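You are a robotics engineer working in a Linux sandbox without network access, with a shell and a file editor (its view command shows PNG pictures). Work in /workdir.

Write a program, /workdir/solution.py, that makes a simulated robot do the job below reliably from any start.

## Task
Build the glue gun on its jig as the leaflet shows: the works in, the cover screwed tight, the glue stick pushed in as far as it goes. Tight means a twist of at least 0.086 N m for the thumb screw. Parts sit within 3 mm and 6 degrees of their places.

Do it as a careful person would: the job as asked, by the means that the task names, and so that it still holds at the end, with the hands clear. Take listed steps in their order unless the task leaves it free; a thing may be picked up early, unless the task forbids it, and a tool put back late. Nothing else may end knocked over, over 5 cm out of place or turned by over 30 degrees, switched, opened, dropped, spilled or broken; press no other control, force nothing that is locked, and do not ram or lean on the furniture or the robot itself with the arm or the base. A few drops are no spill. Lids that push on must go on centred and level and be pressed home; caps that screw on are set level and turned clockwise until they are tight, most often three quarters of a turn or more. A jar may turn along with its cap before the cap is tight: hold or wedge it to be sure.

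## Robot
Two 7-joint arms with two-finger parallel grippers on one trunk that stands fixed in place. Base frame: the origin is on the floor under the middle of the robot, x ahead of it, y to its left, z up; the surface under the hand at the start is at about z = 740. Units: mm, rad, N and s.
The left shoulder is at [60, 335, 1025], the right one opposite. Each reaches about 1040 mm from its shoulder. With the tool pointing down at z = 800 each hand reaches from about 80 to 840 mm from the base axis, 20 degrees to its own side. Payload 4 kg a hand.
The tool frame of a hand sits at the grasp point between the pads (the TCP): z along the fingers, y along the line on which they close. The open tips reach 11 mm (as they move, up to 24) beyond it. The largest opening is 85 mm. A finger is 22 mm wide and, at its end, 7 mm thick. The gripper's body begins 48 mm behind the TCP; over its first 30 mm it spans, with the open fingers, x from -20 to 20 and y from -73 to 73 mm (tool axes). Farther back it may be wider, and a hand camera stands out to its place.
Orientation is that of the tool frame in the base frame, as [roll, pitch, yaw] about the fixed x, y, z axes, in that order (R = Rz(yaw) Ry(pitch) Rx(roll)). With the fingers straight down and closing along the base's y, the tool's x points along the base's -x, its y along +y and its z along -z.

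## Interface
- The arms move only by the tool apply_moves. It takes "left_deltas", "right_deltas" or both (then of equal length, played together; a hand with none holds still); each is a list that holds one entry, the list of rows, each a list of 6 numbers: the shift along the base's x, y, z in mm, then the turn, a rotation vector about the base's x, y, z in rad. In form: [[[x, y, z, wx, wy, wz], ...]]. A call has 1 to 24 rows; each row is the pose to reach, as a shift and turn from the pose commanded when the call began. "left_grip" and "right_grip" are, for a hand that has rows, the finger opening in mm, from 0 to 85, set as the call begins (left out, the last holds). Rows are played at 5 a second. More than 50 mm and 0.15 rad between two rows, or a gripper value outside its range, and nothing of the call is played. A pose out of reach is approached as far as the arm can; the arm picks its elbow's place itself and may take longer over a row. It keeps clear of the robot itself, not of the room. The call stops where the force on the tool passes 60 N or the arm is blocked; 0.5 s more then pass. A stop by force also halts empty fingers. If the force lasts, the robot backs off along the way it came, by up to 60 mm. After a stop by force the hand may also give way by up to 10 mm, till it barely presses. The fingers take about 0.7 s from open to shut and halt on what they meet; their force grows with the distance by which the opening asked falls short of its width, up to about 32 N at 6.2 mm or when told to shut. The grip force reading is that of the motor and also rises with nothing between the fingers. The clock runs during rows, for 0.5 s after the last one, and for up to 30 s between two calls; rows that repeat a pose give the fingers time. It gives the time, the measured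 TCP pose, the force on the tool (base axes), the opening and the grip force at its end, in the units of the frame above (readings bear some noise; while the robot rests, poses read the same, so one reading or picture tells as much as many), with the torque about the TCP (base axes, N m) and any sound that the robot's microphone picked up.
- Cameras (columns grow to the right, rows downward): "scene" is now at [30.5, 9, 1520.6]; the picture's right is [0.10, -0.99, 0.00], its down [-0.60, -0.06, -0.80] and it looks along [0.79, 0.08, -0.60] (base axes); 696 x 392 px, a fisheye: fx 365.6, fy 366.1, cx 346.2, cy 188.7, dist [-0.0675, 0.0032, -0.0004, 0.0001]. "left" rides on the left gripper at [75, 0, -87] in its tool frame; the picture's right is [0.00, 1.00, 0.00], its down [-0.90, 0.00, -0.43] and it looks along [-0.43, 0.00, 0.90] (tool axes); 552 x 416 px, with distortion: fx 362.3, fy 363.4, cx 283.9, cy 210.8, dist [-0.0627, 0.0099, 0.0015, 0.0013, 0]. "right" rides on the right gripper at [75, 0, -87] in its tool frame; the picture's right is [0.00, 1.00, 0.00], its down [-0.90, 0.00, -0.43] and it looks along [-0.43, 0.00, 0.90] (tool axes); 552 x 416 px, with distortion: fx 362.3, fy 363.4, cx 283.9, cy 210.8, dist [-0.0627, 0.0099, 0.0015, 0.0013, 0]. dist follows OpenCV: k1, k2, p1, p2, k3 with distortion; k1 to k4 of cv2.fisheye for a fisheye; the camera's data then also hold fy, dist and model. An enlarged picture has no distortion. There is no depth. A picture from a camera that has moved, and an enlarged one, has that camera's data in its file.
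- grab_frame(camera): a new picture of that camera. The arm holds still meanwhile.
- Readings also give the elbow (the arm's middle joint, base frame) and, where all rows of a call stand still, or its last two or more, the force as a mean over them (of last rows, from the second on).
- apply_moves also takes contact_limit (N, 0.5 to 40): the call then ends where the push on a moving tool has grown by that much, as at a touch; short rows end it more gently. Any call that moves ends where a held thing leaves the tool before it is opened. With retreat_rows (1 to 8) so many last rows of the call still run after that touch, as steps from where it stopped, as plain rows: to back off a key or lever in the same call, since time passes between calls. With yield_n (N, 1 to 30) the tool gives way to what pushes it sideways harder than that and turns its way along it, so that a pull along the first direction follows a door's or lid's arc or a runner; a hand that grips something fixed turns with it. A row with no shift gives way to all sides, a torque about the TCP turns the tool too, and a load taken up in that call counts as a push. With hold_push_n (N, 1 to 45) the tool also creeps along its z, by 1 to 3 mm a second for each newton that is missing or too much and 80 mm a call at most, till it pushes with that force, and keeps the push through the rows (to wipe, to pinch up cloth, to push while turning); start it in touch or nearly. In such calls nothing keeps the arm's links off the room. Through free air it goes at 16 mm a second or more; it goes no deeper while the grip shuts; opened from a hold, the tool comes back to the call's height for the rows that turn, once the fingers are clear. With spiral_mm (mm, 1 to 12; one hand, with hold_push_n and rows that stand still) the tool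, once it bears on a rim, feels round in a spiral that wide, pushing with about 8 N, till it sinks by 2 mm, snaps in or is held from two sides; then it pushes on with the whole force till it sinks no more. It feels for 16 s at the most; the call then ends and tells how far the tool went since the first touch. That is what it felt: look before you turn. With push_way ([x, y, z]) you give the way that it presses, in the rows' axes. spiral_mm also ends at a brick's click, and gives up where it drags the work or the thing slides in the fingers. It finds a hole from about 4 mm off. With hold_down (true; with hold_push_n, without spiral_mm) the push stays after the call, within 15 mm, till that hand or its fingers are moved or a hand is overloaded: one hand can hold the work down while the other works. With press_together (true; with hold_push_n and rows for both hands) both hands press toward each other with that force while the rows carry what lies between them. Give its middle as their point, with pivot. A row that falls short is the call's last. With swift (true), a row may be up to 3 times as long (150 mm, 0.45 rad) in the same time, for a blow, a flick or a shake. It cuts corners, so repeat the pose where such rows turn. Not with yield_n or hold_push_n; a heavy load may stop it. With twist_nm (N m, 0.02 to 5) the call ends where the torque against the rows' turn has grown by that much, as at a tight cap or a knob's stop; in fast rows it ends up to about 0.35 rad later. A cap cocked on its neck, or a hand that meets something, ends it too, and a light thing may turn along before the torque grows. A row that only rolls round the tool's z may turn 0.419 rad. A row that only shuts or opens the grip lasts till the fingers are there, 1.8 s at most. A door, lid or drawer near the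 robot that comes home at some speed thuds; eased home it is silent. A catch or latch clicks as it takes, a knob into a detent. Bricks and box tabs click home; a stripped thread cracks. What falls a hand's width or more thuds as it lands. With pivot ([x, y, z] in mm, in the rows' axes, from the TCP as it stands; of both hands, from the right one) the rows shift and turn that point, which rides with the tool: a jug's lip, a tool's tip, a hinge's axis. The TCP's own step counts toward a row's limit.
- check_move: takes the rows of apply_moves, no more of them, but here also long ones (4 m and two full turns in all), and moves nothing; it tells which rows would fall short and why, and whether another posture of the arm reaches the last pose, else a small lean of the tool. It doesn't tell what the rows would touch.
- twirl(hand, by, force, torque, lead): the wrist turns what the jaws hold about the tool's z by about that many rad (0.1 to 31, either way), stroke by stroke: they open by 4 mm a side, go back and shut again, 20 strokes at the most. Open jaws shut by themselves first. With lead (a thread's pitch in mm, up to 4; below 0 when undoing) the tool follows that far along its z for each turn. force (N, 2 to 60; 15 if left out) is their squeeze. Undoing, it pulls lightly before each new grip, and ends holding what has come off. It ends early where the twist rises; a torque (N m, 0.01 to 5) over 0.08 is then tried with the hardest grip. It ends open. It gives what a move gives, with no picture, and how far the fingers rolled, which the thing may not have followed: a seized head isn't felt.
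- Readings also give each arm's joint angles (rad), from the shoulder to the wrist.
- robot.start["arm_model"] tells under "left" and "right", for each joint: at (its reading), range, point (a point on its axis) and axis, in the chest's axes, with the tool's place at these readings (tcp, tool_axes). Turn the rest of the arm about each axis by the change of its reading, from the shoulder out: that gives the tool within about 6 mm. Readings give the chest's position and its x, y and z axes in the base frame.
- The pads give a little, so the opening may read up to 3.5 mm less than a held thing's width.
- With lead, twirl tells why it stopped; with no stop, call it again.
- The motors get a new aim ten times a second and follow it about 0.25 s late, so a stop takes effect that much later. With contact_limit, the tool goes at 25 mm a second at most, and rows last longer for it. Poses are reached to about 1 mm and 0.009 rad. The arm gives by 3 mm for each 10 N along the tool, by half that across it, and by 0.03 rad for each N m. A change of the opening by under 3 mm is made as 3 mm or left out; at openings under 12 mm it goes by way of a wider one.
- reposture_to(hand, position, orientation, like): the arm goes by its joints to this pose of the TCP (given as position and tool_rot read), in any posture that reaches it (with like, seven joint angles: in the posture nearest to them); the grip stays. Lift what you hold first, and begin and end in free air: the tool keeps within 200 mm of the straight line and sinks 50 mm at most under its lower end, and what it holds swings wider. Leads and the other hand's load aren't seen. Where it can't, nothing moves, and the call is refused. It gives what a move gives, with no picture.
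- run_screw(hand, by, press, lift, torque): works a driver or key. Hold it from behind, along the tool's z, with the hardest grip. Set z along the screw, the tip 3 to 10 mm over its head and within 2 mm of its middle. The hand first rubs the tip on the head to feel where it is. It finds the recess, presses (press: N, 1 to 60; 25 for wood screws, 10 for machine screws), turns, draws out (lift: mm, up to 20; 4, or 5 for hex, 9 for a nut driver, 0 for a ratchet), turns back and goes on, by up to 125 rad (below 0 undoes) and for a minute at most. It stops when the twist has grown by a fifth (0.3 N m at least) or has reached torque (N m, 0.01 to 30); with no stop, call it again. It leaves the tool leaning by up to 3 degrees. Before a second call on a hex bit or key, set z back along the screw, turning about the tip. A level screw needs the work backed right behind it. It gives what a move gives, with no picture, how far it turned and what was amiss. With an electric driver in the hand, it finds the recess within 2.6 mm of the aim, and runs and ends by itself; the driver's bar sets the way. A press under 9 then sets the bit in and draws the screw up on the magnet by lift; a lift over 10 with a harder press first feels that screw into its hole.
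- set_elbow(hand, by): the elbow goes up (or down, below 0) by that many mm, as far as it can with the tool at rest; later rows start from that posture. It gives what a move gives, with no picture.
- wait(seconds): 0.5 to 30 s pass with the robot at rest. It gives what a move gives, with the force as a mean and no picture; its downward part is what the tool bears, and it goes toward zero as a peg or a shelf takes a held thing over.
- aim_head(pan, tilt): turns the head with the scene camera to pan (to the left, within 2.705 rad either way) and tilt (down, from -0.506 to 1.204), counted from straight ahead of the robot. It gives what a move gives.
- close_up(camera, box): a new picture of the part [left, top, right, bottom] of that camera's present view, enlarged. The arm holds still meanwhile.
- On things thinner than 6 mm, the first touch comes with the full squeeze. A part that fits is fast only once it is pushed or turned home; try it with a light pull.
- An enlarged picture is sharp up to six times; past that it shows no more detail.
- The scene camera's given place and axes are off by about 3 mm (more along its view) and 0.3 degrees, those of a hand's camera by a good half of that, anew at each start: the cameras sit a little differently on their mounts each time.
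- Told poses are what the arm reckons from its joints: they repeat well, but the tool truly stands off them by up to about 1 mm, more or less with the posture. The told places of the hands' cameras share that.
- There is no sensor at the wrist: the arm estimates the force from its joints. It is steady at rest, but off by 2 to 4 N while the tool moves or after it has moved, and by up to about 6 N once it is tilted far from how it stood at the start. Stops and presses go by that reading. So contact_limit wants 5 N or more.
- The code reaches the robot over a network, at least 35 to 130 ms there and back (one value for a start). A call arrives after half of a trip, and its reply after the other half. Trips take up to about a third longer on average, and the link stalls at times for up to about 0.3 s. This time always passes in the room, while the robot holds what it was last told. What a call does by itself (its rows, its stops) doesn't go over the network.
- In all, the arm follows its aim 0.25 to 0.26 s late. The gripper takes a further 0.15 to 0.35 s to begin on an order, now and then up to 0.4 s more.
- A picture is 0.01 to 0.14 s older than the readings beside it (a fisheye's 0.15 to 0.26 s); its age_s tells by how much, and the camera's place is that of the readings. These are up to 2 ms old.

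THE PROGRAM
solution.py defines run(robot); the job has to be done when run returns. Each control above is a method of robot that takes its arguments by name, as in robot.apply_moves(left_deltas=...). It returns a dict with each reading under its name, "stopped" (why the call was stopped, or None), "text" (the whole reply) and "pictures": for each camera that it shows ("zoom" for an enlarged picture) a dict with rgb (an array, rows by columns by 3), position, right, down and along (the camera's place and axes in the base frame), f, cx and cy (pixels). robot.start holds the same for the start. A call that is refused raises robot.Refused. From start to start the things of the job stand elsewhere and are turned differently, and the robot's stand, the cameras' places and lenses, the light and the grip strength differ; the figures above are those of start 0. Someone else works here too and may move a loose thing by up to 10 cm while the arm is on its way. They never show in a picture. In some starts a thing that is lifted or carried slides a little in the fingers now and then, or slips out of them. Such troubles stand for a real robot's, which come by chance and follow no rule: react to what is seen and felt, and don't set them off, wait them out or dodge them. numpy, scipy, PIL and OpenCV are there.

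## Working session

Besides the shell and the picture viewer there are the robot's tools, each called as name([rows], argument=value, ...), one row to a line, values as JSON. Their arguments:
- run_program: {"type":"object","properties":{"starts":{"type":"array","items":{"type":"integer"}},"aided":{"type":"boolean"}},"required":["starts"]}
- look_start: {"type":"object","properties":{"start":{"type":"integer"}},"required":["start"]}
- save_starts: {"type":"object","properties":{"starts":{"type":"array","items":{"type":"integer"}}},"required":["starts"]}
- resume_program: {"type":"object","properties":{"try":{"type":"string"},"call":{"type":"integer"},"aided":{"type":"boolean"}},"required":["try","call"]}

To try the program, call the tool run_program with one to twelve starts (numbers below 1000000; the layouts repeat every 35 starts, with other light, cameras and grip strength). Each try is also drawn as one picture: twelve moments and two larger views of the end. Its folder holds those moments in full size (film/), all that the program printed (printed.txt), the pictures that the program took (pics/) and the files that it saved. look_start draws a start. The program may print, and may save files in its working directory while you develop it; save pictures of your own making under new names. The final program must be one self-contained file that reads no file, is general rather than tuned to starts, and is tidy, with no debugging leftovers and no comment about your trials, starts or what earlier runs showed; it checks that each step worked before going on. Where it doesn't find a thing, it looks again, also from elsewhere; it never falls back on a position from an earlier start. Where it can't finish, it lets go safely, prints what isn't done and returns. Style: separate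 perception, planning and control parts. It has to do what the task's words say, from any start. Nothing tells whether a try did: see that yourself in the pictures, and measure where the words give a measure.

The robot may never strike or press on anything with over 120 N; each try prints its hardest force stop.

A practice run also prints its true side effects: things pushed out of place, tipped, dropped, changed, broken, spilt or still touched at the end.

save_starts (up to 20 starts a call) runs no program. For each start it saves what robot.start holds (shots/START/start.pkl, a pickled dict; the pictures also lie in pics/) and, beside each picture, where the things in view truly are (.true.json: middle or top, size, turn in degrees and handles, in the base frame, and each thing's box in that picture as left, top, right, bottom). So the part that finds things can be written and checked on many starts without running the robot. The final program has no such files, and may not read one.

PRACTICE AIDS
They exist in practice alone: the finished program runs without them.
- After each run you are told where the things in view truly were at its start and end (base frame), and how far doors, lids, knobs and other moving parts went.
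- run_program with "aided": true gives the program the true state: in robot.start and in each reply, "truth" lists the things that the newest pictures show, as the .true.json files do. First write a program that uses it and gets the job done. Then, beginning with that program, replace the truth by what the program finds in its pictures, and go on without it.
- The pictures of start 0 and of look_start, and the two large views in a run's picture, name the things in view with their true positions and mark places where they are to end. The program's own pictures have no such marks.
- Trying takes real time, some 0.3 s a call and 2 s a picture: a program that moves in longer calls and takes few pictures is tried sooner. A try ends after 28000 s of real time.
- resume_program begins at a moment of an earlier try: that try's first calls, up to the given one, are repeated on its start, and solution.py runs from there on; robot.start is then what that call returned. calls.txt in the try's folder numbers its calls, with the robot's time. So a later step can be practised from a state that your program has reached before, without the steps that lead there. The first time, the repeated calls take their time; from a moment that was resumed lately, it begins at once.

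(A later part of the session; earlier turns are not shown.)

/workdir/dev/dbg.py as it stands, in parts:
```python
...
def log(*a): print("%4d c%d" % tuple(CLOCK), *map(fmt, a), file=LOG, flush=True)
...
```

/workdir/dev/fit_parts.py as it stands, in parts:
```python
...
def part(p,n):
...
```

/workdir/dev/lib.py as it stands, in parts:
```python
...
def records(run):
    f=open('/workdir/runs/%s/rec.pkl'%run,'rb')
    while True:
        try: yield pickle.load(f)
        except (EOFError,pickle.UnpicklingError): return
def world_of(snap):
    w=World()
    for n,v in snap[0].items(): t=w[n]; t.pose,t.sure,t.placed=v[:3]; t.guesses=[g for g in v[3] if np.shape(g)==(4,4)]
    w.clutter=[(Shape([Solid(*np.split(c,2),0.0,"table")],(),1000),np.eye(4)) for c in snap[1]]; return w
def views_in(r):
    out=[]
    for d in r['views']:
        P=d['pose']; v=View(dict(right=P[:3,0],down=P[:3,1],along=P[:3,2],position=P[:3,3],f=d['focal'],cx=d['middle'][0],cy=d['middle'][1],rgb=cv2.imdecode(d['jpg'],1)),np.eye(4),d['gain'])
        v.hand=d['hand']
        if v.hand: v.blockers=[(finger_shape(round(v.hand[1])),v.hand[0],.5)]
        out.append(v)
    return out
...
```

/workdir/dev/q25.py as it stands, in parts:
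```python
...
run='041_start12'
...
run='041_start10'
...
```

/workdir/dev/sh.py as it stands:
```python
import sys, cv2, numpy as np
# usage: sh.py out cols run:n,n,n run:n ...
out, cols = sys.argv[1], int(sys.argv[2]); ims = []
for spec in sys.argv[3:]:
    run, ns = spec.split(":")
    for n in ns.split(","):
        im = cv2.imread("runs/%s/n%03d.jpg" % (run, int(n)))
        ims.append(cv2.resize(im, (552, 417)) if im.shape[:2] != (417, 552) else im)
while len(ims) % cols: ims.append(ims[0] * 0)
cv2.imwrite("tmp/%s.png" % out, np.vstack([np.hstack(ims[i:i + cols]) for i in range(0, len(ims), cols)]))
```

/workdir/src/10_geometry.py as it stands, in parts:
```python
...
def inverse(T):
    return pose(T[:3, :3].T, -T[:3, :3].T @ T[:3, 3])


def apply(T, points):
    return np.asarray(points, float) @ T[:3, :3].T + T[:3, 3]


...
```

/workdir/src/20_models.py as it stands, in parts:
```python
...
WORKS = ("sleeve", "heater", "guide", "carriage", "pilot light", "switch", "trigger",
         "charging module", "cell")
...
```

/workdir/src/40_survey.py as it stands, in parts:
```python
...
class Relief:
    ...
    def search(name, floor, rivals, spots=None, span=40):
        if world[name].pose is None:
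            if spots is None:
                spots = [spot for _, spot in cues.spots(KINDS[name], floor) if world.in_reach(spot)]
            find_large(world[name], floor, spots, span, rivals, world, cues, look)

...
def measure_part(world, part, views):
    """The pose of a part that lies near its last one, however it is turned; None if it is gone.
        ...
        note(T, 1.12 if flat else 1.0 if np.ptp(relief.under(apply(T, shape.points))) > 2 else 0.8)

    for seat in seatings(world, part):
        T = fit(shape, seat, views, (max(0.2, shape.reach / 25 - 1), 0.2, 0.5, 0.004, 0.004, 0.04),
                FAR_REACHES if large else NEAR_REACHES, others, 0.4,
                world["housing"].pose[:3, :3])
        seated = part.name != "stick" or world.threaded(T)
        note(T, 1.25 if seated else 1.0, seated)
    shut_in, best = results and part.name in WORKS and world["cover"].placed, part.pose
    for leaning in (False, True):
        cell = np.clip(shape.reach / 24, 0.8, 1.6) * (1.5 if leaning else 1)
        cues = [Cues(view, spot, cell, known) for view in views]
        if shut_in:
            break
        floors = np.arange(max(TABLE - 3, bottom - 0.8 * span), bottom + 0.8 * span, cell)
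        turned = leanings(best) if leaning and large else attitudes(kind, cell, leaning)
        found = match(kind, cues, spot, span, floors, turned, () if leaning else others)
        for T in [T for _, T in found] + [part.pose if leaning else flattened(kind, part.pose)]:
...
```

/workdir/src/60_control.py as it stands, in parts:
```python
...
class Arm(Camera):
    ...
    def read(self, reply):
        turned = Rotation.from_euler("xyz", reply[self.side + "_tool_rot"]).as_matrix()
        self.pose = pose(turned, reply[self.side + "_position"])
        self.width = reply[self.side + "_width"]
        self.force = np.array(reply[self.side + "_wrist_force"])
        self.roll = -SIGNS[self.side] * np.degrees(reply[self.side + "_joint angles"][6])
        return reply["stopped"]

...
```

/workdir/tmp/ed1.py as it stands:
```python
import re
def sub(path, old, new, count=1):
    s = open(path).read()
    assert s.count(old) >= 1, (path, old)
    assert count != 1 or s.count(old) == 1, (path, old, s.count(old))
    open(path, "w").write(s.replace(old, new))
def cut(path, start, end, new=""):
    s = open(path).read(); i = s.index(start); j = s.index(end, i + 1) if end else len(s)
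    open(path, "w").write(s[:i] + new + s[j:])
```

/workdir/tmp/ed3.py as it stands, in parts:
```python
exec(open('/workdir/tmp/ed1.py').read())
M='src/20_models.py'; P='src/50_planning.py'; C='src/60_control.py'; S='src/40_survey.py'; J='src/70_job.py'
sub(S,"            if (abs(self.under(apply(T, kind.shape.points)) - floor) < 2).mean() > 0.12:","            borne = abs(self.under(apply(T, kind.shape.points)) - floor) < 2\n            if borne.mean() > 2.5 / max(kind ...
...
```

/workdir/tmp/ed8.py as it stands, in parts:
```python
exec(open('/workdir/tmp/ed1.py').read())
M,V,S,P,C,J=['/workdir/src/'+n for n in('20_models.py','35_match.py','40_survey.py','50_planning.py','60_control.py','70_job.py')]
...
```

```bash
cd /workdir && python - <<'E'
exec(open('tmp/ed1.py').read())
sub('src/40_survey.py','''    shut_in, best = results and part.name in WORKS and world["cover"].placed, part.pose
''','''    shut_in, best = bool(results) and part.name in WORKS and world["cover"].placed, part.pose
''')
E
cat > dev/q27.py <<'E'
exec(open('/workdir/dev/lib.py').read())
from multiprocessing import Pool
import re
cv2.setNumThreads(1)
pat=sys.argv[1]
def one(run):
    out=[]; L=open('/workdir/runs/%s/log.txt'%run).read().split('\n'); n=0
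    for r in records(run):
        if r['what']=='part':
            old=[l for l in L if ' c%d '%r['call'] in l and 'measure' in l][0]; m=re.search(r'(ok|NOTFOUND) \((.*?)\) at \[(.*?)\]',old)
            if float(m[2].split()[0])>0.62 and m[1]=='ok': continue
            W=world_of(r['world']); x=W[r['name']]; n+=1
            t=time.time(); T=measure_part(W,x,views_in(r)); c=None if T is None else apply(T,x.shape.centre)
            same=(T is None)==(m[1]!='ok') and (T is None or np.abs(c-np.array(m[3].split(),float)).max()<0.7)
            g=inverse(W['housing'].pose)
            if not same or T is None: out.append('%s c%d %s old %s (%s) %s | new %s %s %s %.0fs %s'%(run[4:],r['call'],x.name,m[1],m[2],apply(g,np.array(m[3].split(),float)).round(1),np.round(x.quality,2),None if T is None else apply(g,c).round(1),None if T is None else T[2,:3].round(2),time.time()-t,old.split()[-2:]))
    return '\n'.join(out+['%s %s'%(run,n)])
with Pool(2) as p: print(*[x for x in p.map(one,[os.path.basename(d) for d in sorted(glob.glob('/workdir/runs/'+pat))],1) if x],sep='\n')
E
OMP_NUM_THREADS=1 timeout 200 python dev/q25.py 2>&1 | tail; OMP_NUM_THREADS=1 timeout 550 python dev/q27.py '041_*'
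```

```text
4.791125774383545
[ 673.171 -119.25   780.669] [-0.163 -0.125  0.979] (np.float64(0.6719966996950131), np.float64(410.30002496478437))
(np.float64(0.7768697254277855), np.float32(0.5103228), True) 5.430179119110107 (array([ 673.514, -115.047,  778.578]), array([-0.168, -0.123,  0.978]))
(np.float64(0.7767988177005881), np.float32(0.65703267), True) 4.856243848800659 (array([ 673.515, -115.046,  778.579]), array([-0.168, -0.123,  0.978]))
794 (np.float64(0.6505427848446721), np.float64(1.1445034861564636), False) 4.764873266220093 (array([131.667,   0.092,  11.871]), array([ 0.999, -0.006, -0.048]), np.True_)
829 (np.float64(0.7117827837243124), np.float64(1.101508092880249), False) 4.388051271438599 (array([130.321,   0.115,   9.842]), array([ 0.997, -0.005, -0.072]), np.True_)
842 (np.float64(0.65518893223088), np.float32(0.8781151), False) 4.83704400062561 (array([89.326, -0.012, 28.018]), array([-0.999, -0.033, -0.   ]), np.False_)
041_start1 13
start10 c794 stick old NOTFOUND (0.71 0.05 False) [118.7  -1.    3.5] | new [0.65 1.14 0.  ] [131.7   0.1  11.9] [-0.05  0.    1.  ] 5s ['(n124', 'n125)']
start10 c842 stick old ok (0.48 0.56 False) [89.8 -0.1 32.4] | new [0.66 0.88 0.  ] [89.3 -0.  28. ] [-0.  0.  1.] 5s ['(n128', 'n129)']
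start10 c880 stick old ok (0.54 0.47 False) [81.2 19.9 26.9] | new [0.58 0.61 1.  ] [104.7  21.3  24.2] [0. 0. 1.] 6s ['(n133', 'n134)']
start10 c961 stick old NOTFOUND (0.39 0.41 False) [  15.3 -326.     6.6] | new [0.45 0.49 1.  ] [  61.  -329.1   -0.3] [-0.06  0.    1.  ] 2s ['(n143', 'n144)']
start10 c996 stick old NOTFOUND (0.54 0.02 False) [  63.6 -401.5   -8.5] | new [0.55 0.03 1.  ] None None 2s ['(n145', 'n146)']
start10 c1000 stick old NOTFOUND (0.52 0.05 False) [259.2  33.3  15.5] | new [0.52 0.09 1.  ] None None 2s ['(n147', 'n148)']
start10 c1004 stick old NOTFOUND (0.67 0.02 False) [209.7  29.8  15.5] | new [0.68 0.01 0.  ] None None 2s ['(n149', 'n150)']
start10 c1083 stick old NOTFOUND (0.39 0.13 False) [  63.4 -398.7   -8.5] | new [0.39 0.14 1.  ] None None 2s ['(n155', 'n156)']
start10 c1093 stick old NOTFOUND (0.51 0.29 False) [257.4  54.4  -4.8] | new [0.52 0.3  1.  ] None None 2s ['(n159', 'n160)']
start10 c1128 stick old NOTFOUND (0.54 0.03 False) [  62.6 -393.6   -8.5] | new [0.55 0.05 1.  ] None None 2s ['(n161', 'n162)']
start10 c1132 stick old NOTFOUND (0.35 0.11 False) [255.7  37.1  11.5] | new [0.47 0.11 1.  ] None None 2s ['(n163', 'n164)']
start10 c1169 stick old NOTFOUND (0.49 0.30 False) [  84.  -326.2   -8.5] | new [0.49 0.32 1.  ] None None 2s ['(n165', 'n166)']
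start10 c1211 stick old NOTFOUND (0.37 0.13 False) [  63.4 -398.4   -8.5] | new [0.38 0.15 1.  ] None None 2s ['(n169', 'n170)']
start10 c1221 stick old NOTFOUND (0.73 0.00 False) [257.   57.3 -10.2] | new [0.75 0.   0.  ] None None 1s ['(n173', 'n174)']
start10 c1256 stick old NOTFOUND (0.54 0.01 False) [  63.4 -398.8   -8.5] | new [0.54 0.02 1.  ] None None 2s ['(n175', 'n176)']
start10 c1260 stick old NOTFOUND (0.58 0.10 False) [257.8  37.2  11.5] | new [0.52 0.14 1.  ] None None 2s ['(n177', 'n178)']
start10 c1299 stick old NOTFOUND (0.54 0.02 False) [  63.7 -401.8   -8.5] | new [0.54 0.02 1.  ] None None 2s ['(n181', 'n182)']
start10 c1303 stick old NOTFOUND (0.71 0.01 False) [259.1  33.5  15.5] | new [0.7 0.  1. ] None None 2s ['(n183', 'n184)']
start10 c1346 stick old ok (0.49 0.98 False) [-238.3  106.5   -8.8] | new [0.49 0.97 1.  ] [-238.1  106.7   -9.7] [0. 0. 1.] 2s ['(n187', 'n188)']
start10 c1394 stick old NOTFOUND (0.34 0.06 False) [56.3  0.4 33.2] | new [0.34 0.07 1.  ] None None 7s ['(n192', 'n193)']
start10 c1440 stick old ok (0.61 0.62 False) [ 96.6 -29.2  28.9] | new [0.6  0.62 0.  ] [ 98.3 -28.2  29.2] [-0.  0.  1.] 5s ['(n196', 'n197)']
041_start10 39
start11 c180 switch old NOTFOUND (0.24 0.04 True) [-271.9 -200.8   -6. ] | new [0.33 0.12 1.  ] None None 4s ['(n30', 'n31)']
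041_start11 6
start12 c338 cover old NOTFOUND (0.29 0.38 False) [ 70.1 -67.2  18. ] | new [0.33 0.38 1.  ] None None 7s ['(n75', 'n76)']
041_start12 1
041_start13 13
start15 c248 charging module old NOTFOUND (0.39 0.00 True) [-294.3  -44.5    6.2] | new [0.39 0.   1.  ] None None 2s ['(n43', 'n44)']
041_start15 11
start3 c120 carriage old NOTFOUND (0.16 0.27 True) [-227.3  -69.9    5.9] | new [0.18 0.31 1.  ] None None 2s ['(n15', 'n16)']
start3 c247 trigger old NOTFOUND (0.17 0.15 True) [-72.9 -77.1   8.8] | new [0.35 0.22 1.  ] None None 7s ['(n37', 'n38)']
041_start3 13
start4 c372 screw 1 old ok (0.62 0.58 False) [-26.1 -21.6  30.2] | new [0.61 0.58 0.  ] [-26.1 -21.6  31.3] [-0. -0.  1.] 1s ['(n82', 'n83)']
041_start4 7
041_start5 7
041_start6 7
start7 c364 screw 1 old NOTFOUND (0.29 0.14 True) [ -29.2 -240.7   -4.4] | new [0.38 0.23 1.  ] None None 1s ['(n84', 'n85)']
041_start7 7
041_start8 3
```

```bash
cd /workdir && python dev/sh.py a 2 041_start10:143,144,187,188 && echo ok
```

```text
ok
```

View /workdir/tmp/a.png

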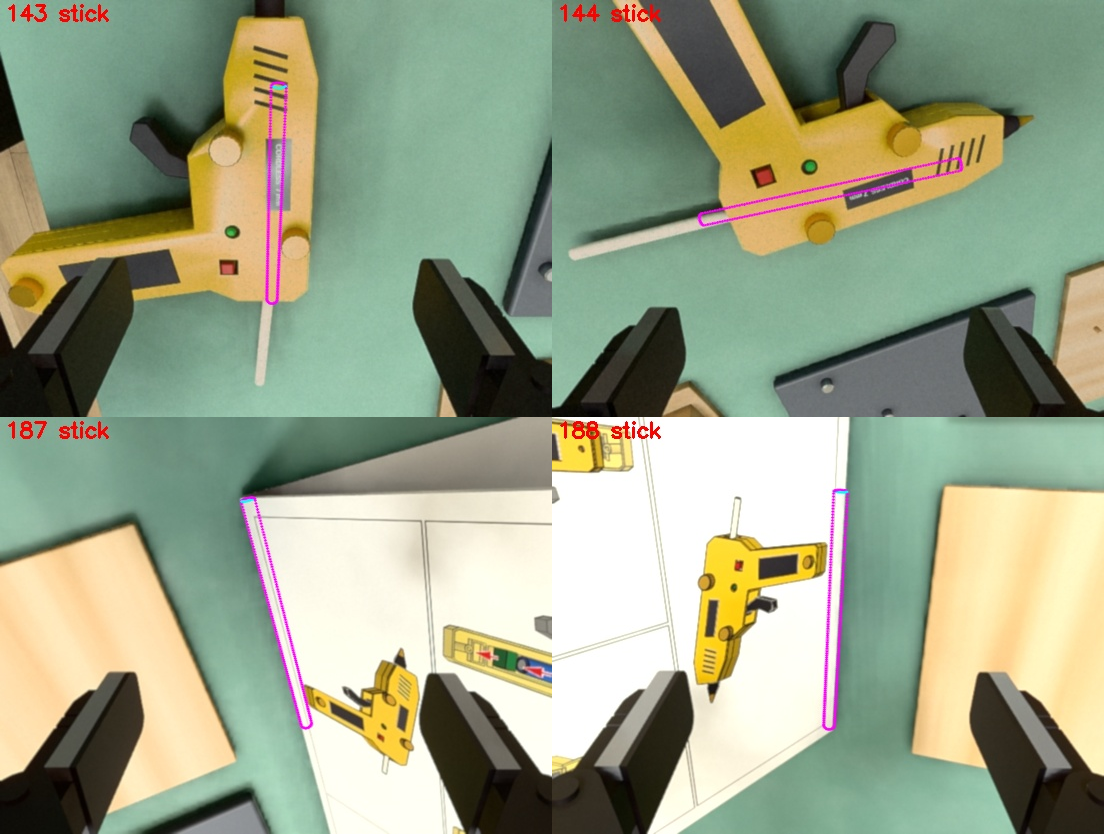

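```bash
cd /workdir; cat dev/build.sh dev/resume.sh
```

```text
#!/bin/bash
# usage: build.sh [extra files appended]
cd /workdir; cat src/*.py "$@" > solution.py; python -m py_compile solution.py && wc -l solution.py
#!/bin/bash
# usage: resume.sh run call [extra files]
cd /workdir; python -c "
import sys,zlib,base64
print('RESUME = pickle.loads(zlib.decompress(base64.b64decode(%r)))' % base64.b64encode(zlib.compress(open('runs/$1/state$2.pkl','rb').read())))" > tmp/resume.py
shift; shift; dev/build.sh dev/dbg.py tmp/resume.py "$@"
```

```bash
cd /workdir && cat tmp/st2.py; python tmp/st2.py 041 | cut -c1-220 | head -90
```

```text
import re,glob,sys
for d in sorted(glob.glob('runs/%s_start*'%sys.argv[1])):
    L=open(d+'/log.txt').read().split('\n'); seq=[]; step=''
    def flush():
        if len([s for s in seq if s!='|'])>1 or 'all' in sys.argv: print(d[14:],step,side,*seq)
        seq.clear()
    for l in L:
        if ' == ' in l: 
            if seq: flush()
            step=l.split('== the ')[-1]
        if ' plan ' in l:
            if seq: flush()
            side=' '.join(l.split('(')[-1].split(')')[0].split()[i] for i in (0,2,5)) if 'NONE' not in l else ''
        if '  held' in l and seq: seq.append('|')
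        if '  lower ' in l: seq.append('%.1f'%float(l.split('lower ')[1].split()[0]))
        if 'LAY DOWN' in l: seq.append('LAY')
1 cover right final 15 6.0 6.1 2.6 -0.0
1 cover right final 9 0.5 0.5
10 heater left final 4 LAY -0.1
10 screw 1 right final 40 1.4 5.3 1.1 -2.7
10 screw 2 left final 39 0.9 -2.1
10 screw 3 left final 9 3.2 7.7 -2.3
10 glue stick right final 17 LAY 1.5
10 glue stick right final 14 LAY -8.7
11 cover right final 9 0.4 0.4
11 screw 1 left final 40 7.8 8.1 -2.0
12 heater left final 10 2.5 0.3
12 guide left final 50 2.6 2.2
13 cover right final 10 2.6 0.7
15 carriage right final 0 5.5 -0.2
15 switch left final 15 6.6 1.1
15 screw 1 right final 40 2.0 -2.0
15 screw 2 right final 39 2.4 -1.4
3 sleeve left final 10 4.3 -0.1
3 pilot light left final 10 4.5 -0.2
3 charging module right final 5 6.6 1.5
3 cell right final 0 LAY 3.7
3 cover right final 0 3.5 1.7 3.3 3.5 3.5 1.9 2.7 1.3 3.3 1.6 3.2 3.3 3.2 3.4 6.2 6.3 | 2.0 0.4
3 screw 1 right final 39 2.1 2.1 5.5 -1.6
3 screw 3 right final 0 2.0 2.1 2.1 -2.1
4 sleeve left final 45 4.1 -0.2
4 guide left final 14 4.2 -0.5
4 pilot light left final 5 4.5 -0.4
4 cover right final 10 0.3 0.1
4 screw 1 right final 55 2.1 -2.2
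4 screw 2 right final 5 1.9 -2.5
5 sleeve left final 5 7.8 7.1 7.4 7.1 1.0
5 carriage left final 15 2.3 2.5
5 trigger left final 0 18.2 18.7 19.5 -0.6
5 screw 1 left final 39 1.1 1.5 -1.8
5 screw 2 left final 40 1.6 0.8 -1.8
6 screw 1 right final 55 1.2 -2.0
7 screw 1 left final 39 1.6 0.9 1.6 1.6 -2.5
7 screw 2 left final 39 6.7 6.8 2.1 1.4 -1.8
8 sleeve left final 34 4.3 0.5
8 heater right final 34 1.0 0.9
8 screw 1 right final 40 0.9 1.5 1.2 1.6 0.6 -1.4
8 screw 2 right final 40 1.4 1.5 1.4 1.6 1.4 -2.0
```

```bash
cd /workdir && cp -r src old/src_041b && awk 'length>100 {print FILENAME":"FNR": "$0}' src/*.py; grep -n "quality\|\.found\|\.heights =" src/*.py; python -m pyflakes --version; python -m pycodestyle --version
```

```text
src/10_geometry.py:210:         return {colour: ConvexHull(np.vstack([s.corners for s in self.solids if s.colour == colour])).area / 4
src/20_models.py:189:         Kind("jig", jig_shape()), Kind("housing", housing_shape()), Kind("leaflet", leaflet_shape()),
src/20_models.py:216: LEVER = Kind("lever", KINDS["trigger"].shape, grips=[Grip(shift(6, -43) @ turn(Z, 77.5), 15, (3, 6))])
src/30_vision.py:91:         profile = np.mean([self.view.sample(self.view.light, line + self.along[:, None] * 2 * k * step)
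src/30_vision.py:99:         merit = np.sqrt(contrast) * np.exp(-(offsets / reach) ** 2) * ((here > before) & (here >= after))
src/30_vision.py:125:                 weight *= np.where(trace.outline, 1, 0.4) * np.where(trace.side[:, 2] < -0.2, 0.5, 1)
src/35_match.py:54:     """The ways in which a thing may lie, flat or leaning, that differ on a map of that cell size."""
src/35_match.py:114:         y, x = np.nonzero((response == maximum_filter(response, int(2 * sigma) | 1)) & (response > 0.2))
src/35_match.py:116:         return [(response[j, i], self.view.cast((np.array([i, j]) + 0.5) / self.scale - 0.5, height))
src/35_match.py:130:         slopes = np.round(np.arctan2(dx, -dy) / np.pi * self.DIRECTIONS).astype(int) % self.DIRECTIONS
src/40_survey.py:92:         solids = [(apply(T, s.corners), s.radius + margin) for shape, T in bodies for s in shape.solids
src/40_survey.py:168:     points = np.stack(np.meshgrid(np.arange(330, 950, cell), np.arange(-700, 700, cell), TABLE), -1)[:, :, 0]
src/40_survey.py:176:             grown = (points[labels == k][:, None] + circle((0, 0, 0), Z, 2 * rim, 8)).reshape(-1, 3)[:, :2]
src/40_survey.py:242:         poses = [seat_of("trigger") @ turn(Z, angle) @ part.kind.rests[0] for angle in range(-28, 29, 4)]
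src/40_survey.py:272:         T = fit(shape, T, views, (3, 3, 3, *[1e-3 if flat else 0.15] * 2, 0.15), reaches, others, 0.4)
src/40_survey.py:325:             T = fit(thing.shape, thing.pose, views, (2, 2, 0.5, 0.002, 0.002, 2 / thing.shape.reach),
src/40_survey.py:328:             if share > 0.45 and length > max(15, evidence(thing.shape, thing.pose, views, others)[1]):
src/40_survey.py:351:     return slid[2] if slid[0] > max(0.45, firm[0] + 0.1) and slid[1] > 1.2 * firm[1] + 4 else firm[2]
src/40_survey.py:375:         best = better(best, *(fitted(offset, NEAR_REACHES[2:]) for offset in circle(0 * Z, Z, 4, 6)))
src/50_planning.py:147:         for bite, aside in itertools.product((3, 4.5, 6, 8, 11, 14), (0, 3.5, -3.5, 7, -7, 10, -10)):
src/50_planning.py:223:         return None if tight else plan_transfer(kind, T, goal, stages, ground, busy_side, shunned, True)
src/50_planning.py:225:     return Transfer(list(SIGNS)[arm], grasps.widths[g], opening_for(grasps.widths[g], tight), grasps.poses[g],
src/50_planning.py:233:     points, middle = apply(part.pose, part.shape.points), apply(part.pose, part.shape.solids[0].centre)
src/50_planning.py:267:     poses = np.array([part.kind.resting(shift(*spot) @ turn(Z, yaw) @ moved(part.pose, -part.centre),
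src/50_planning.py:347:         cost = np.tile(ground.strain(side, poses) + np.where(ground.cramp(poses, 16, 25) < 12, 0, np.inf), 2)
src/50_planning.py:377:         apart = np.degrees(np.arccos((unit(rays @ sideways) @ unit(sideways @ (eye - point))).clip(-1, 1)))
src/70_job.py:51:         housing.pose = refine(housing.kind, rough, self.views_of(housing.centre, 230, 115), 13, 1.5, 0.3)
src/70_job.py:54:         self.head.correction = shift(*apply(housing.pose, housing.shape.centre) - apply(rough, housing.shape.centre))
src/70_job.py:66:         things = [world[name] for name in ("housing", "cover", "right board", "left board", "leaflet")]
src/70_job.py:82:         loose = [t for t in world.things.values() if not t.placed and t.name not in (*FIXTURES, "cover")]
src/70_job.py:121:         views = self.views_of(spot, distance, radius, axis=part.pose[:3, 0] * (part.name == "stick"))
src/70_job.py:132:             if not (thing.sure or thing.placed or thing.name in FIXTURES) and thing.overlaps(part.shape, T):
src/70_job.py:206:                 self.part, self.width = part, round(width, 0) if transfer.end is None else transfer.width
src/70_job.py:272:         offsets = [shift(*pivot) @ turn(Z, degrees * k) @ shift(*-pivot) for k in (0, 0.5, -0.5, 1, -1)]
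src/70_job.py:319:         if helper.travel(moved(hand, 10 * Z), ground, 0) and helper.touch(moved(hand, -8 * Z), 8, 2):
src/70_job.py:467:         return np.hypot(*offset[:2]) < aside and offset[2] < above and np.linalg.norm(turned) < degrees
src/70_job.py:529:             goal = nudged(trigger.pose, np.r_[0, 0, 0, -Z * np.radians(angle + 2.2 * np.sign(angle))])
src/70_job.py:594:             transfer = plan_transfer(stick.kind, stick.pose, Place([self.gun @ home], None, sides), [],
src/40_survey.py:95:        self.heights = np.full(self.CELLS[::-1], TABLE + margin, np.float32)
src/40_survey.py:217:    find_parts.found = found
src/40_survey.py:304:    part.quality = share, colour, leaning
src/40_survey.py:350:    part.quality = firm[:2], slid[:2]
src/40_survey.py:382:    anchor.quality = share, length
src/70_job.py:189:        part.quality = evidence(shape, T, [view], others), gap(T, transfer.start)
src/70_job.py:565:            cover.heights = heights
python3.13: No module named pyflakes
python3.13: No module named pycodestyle
```

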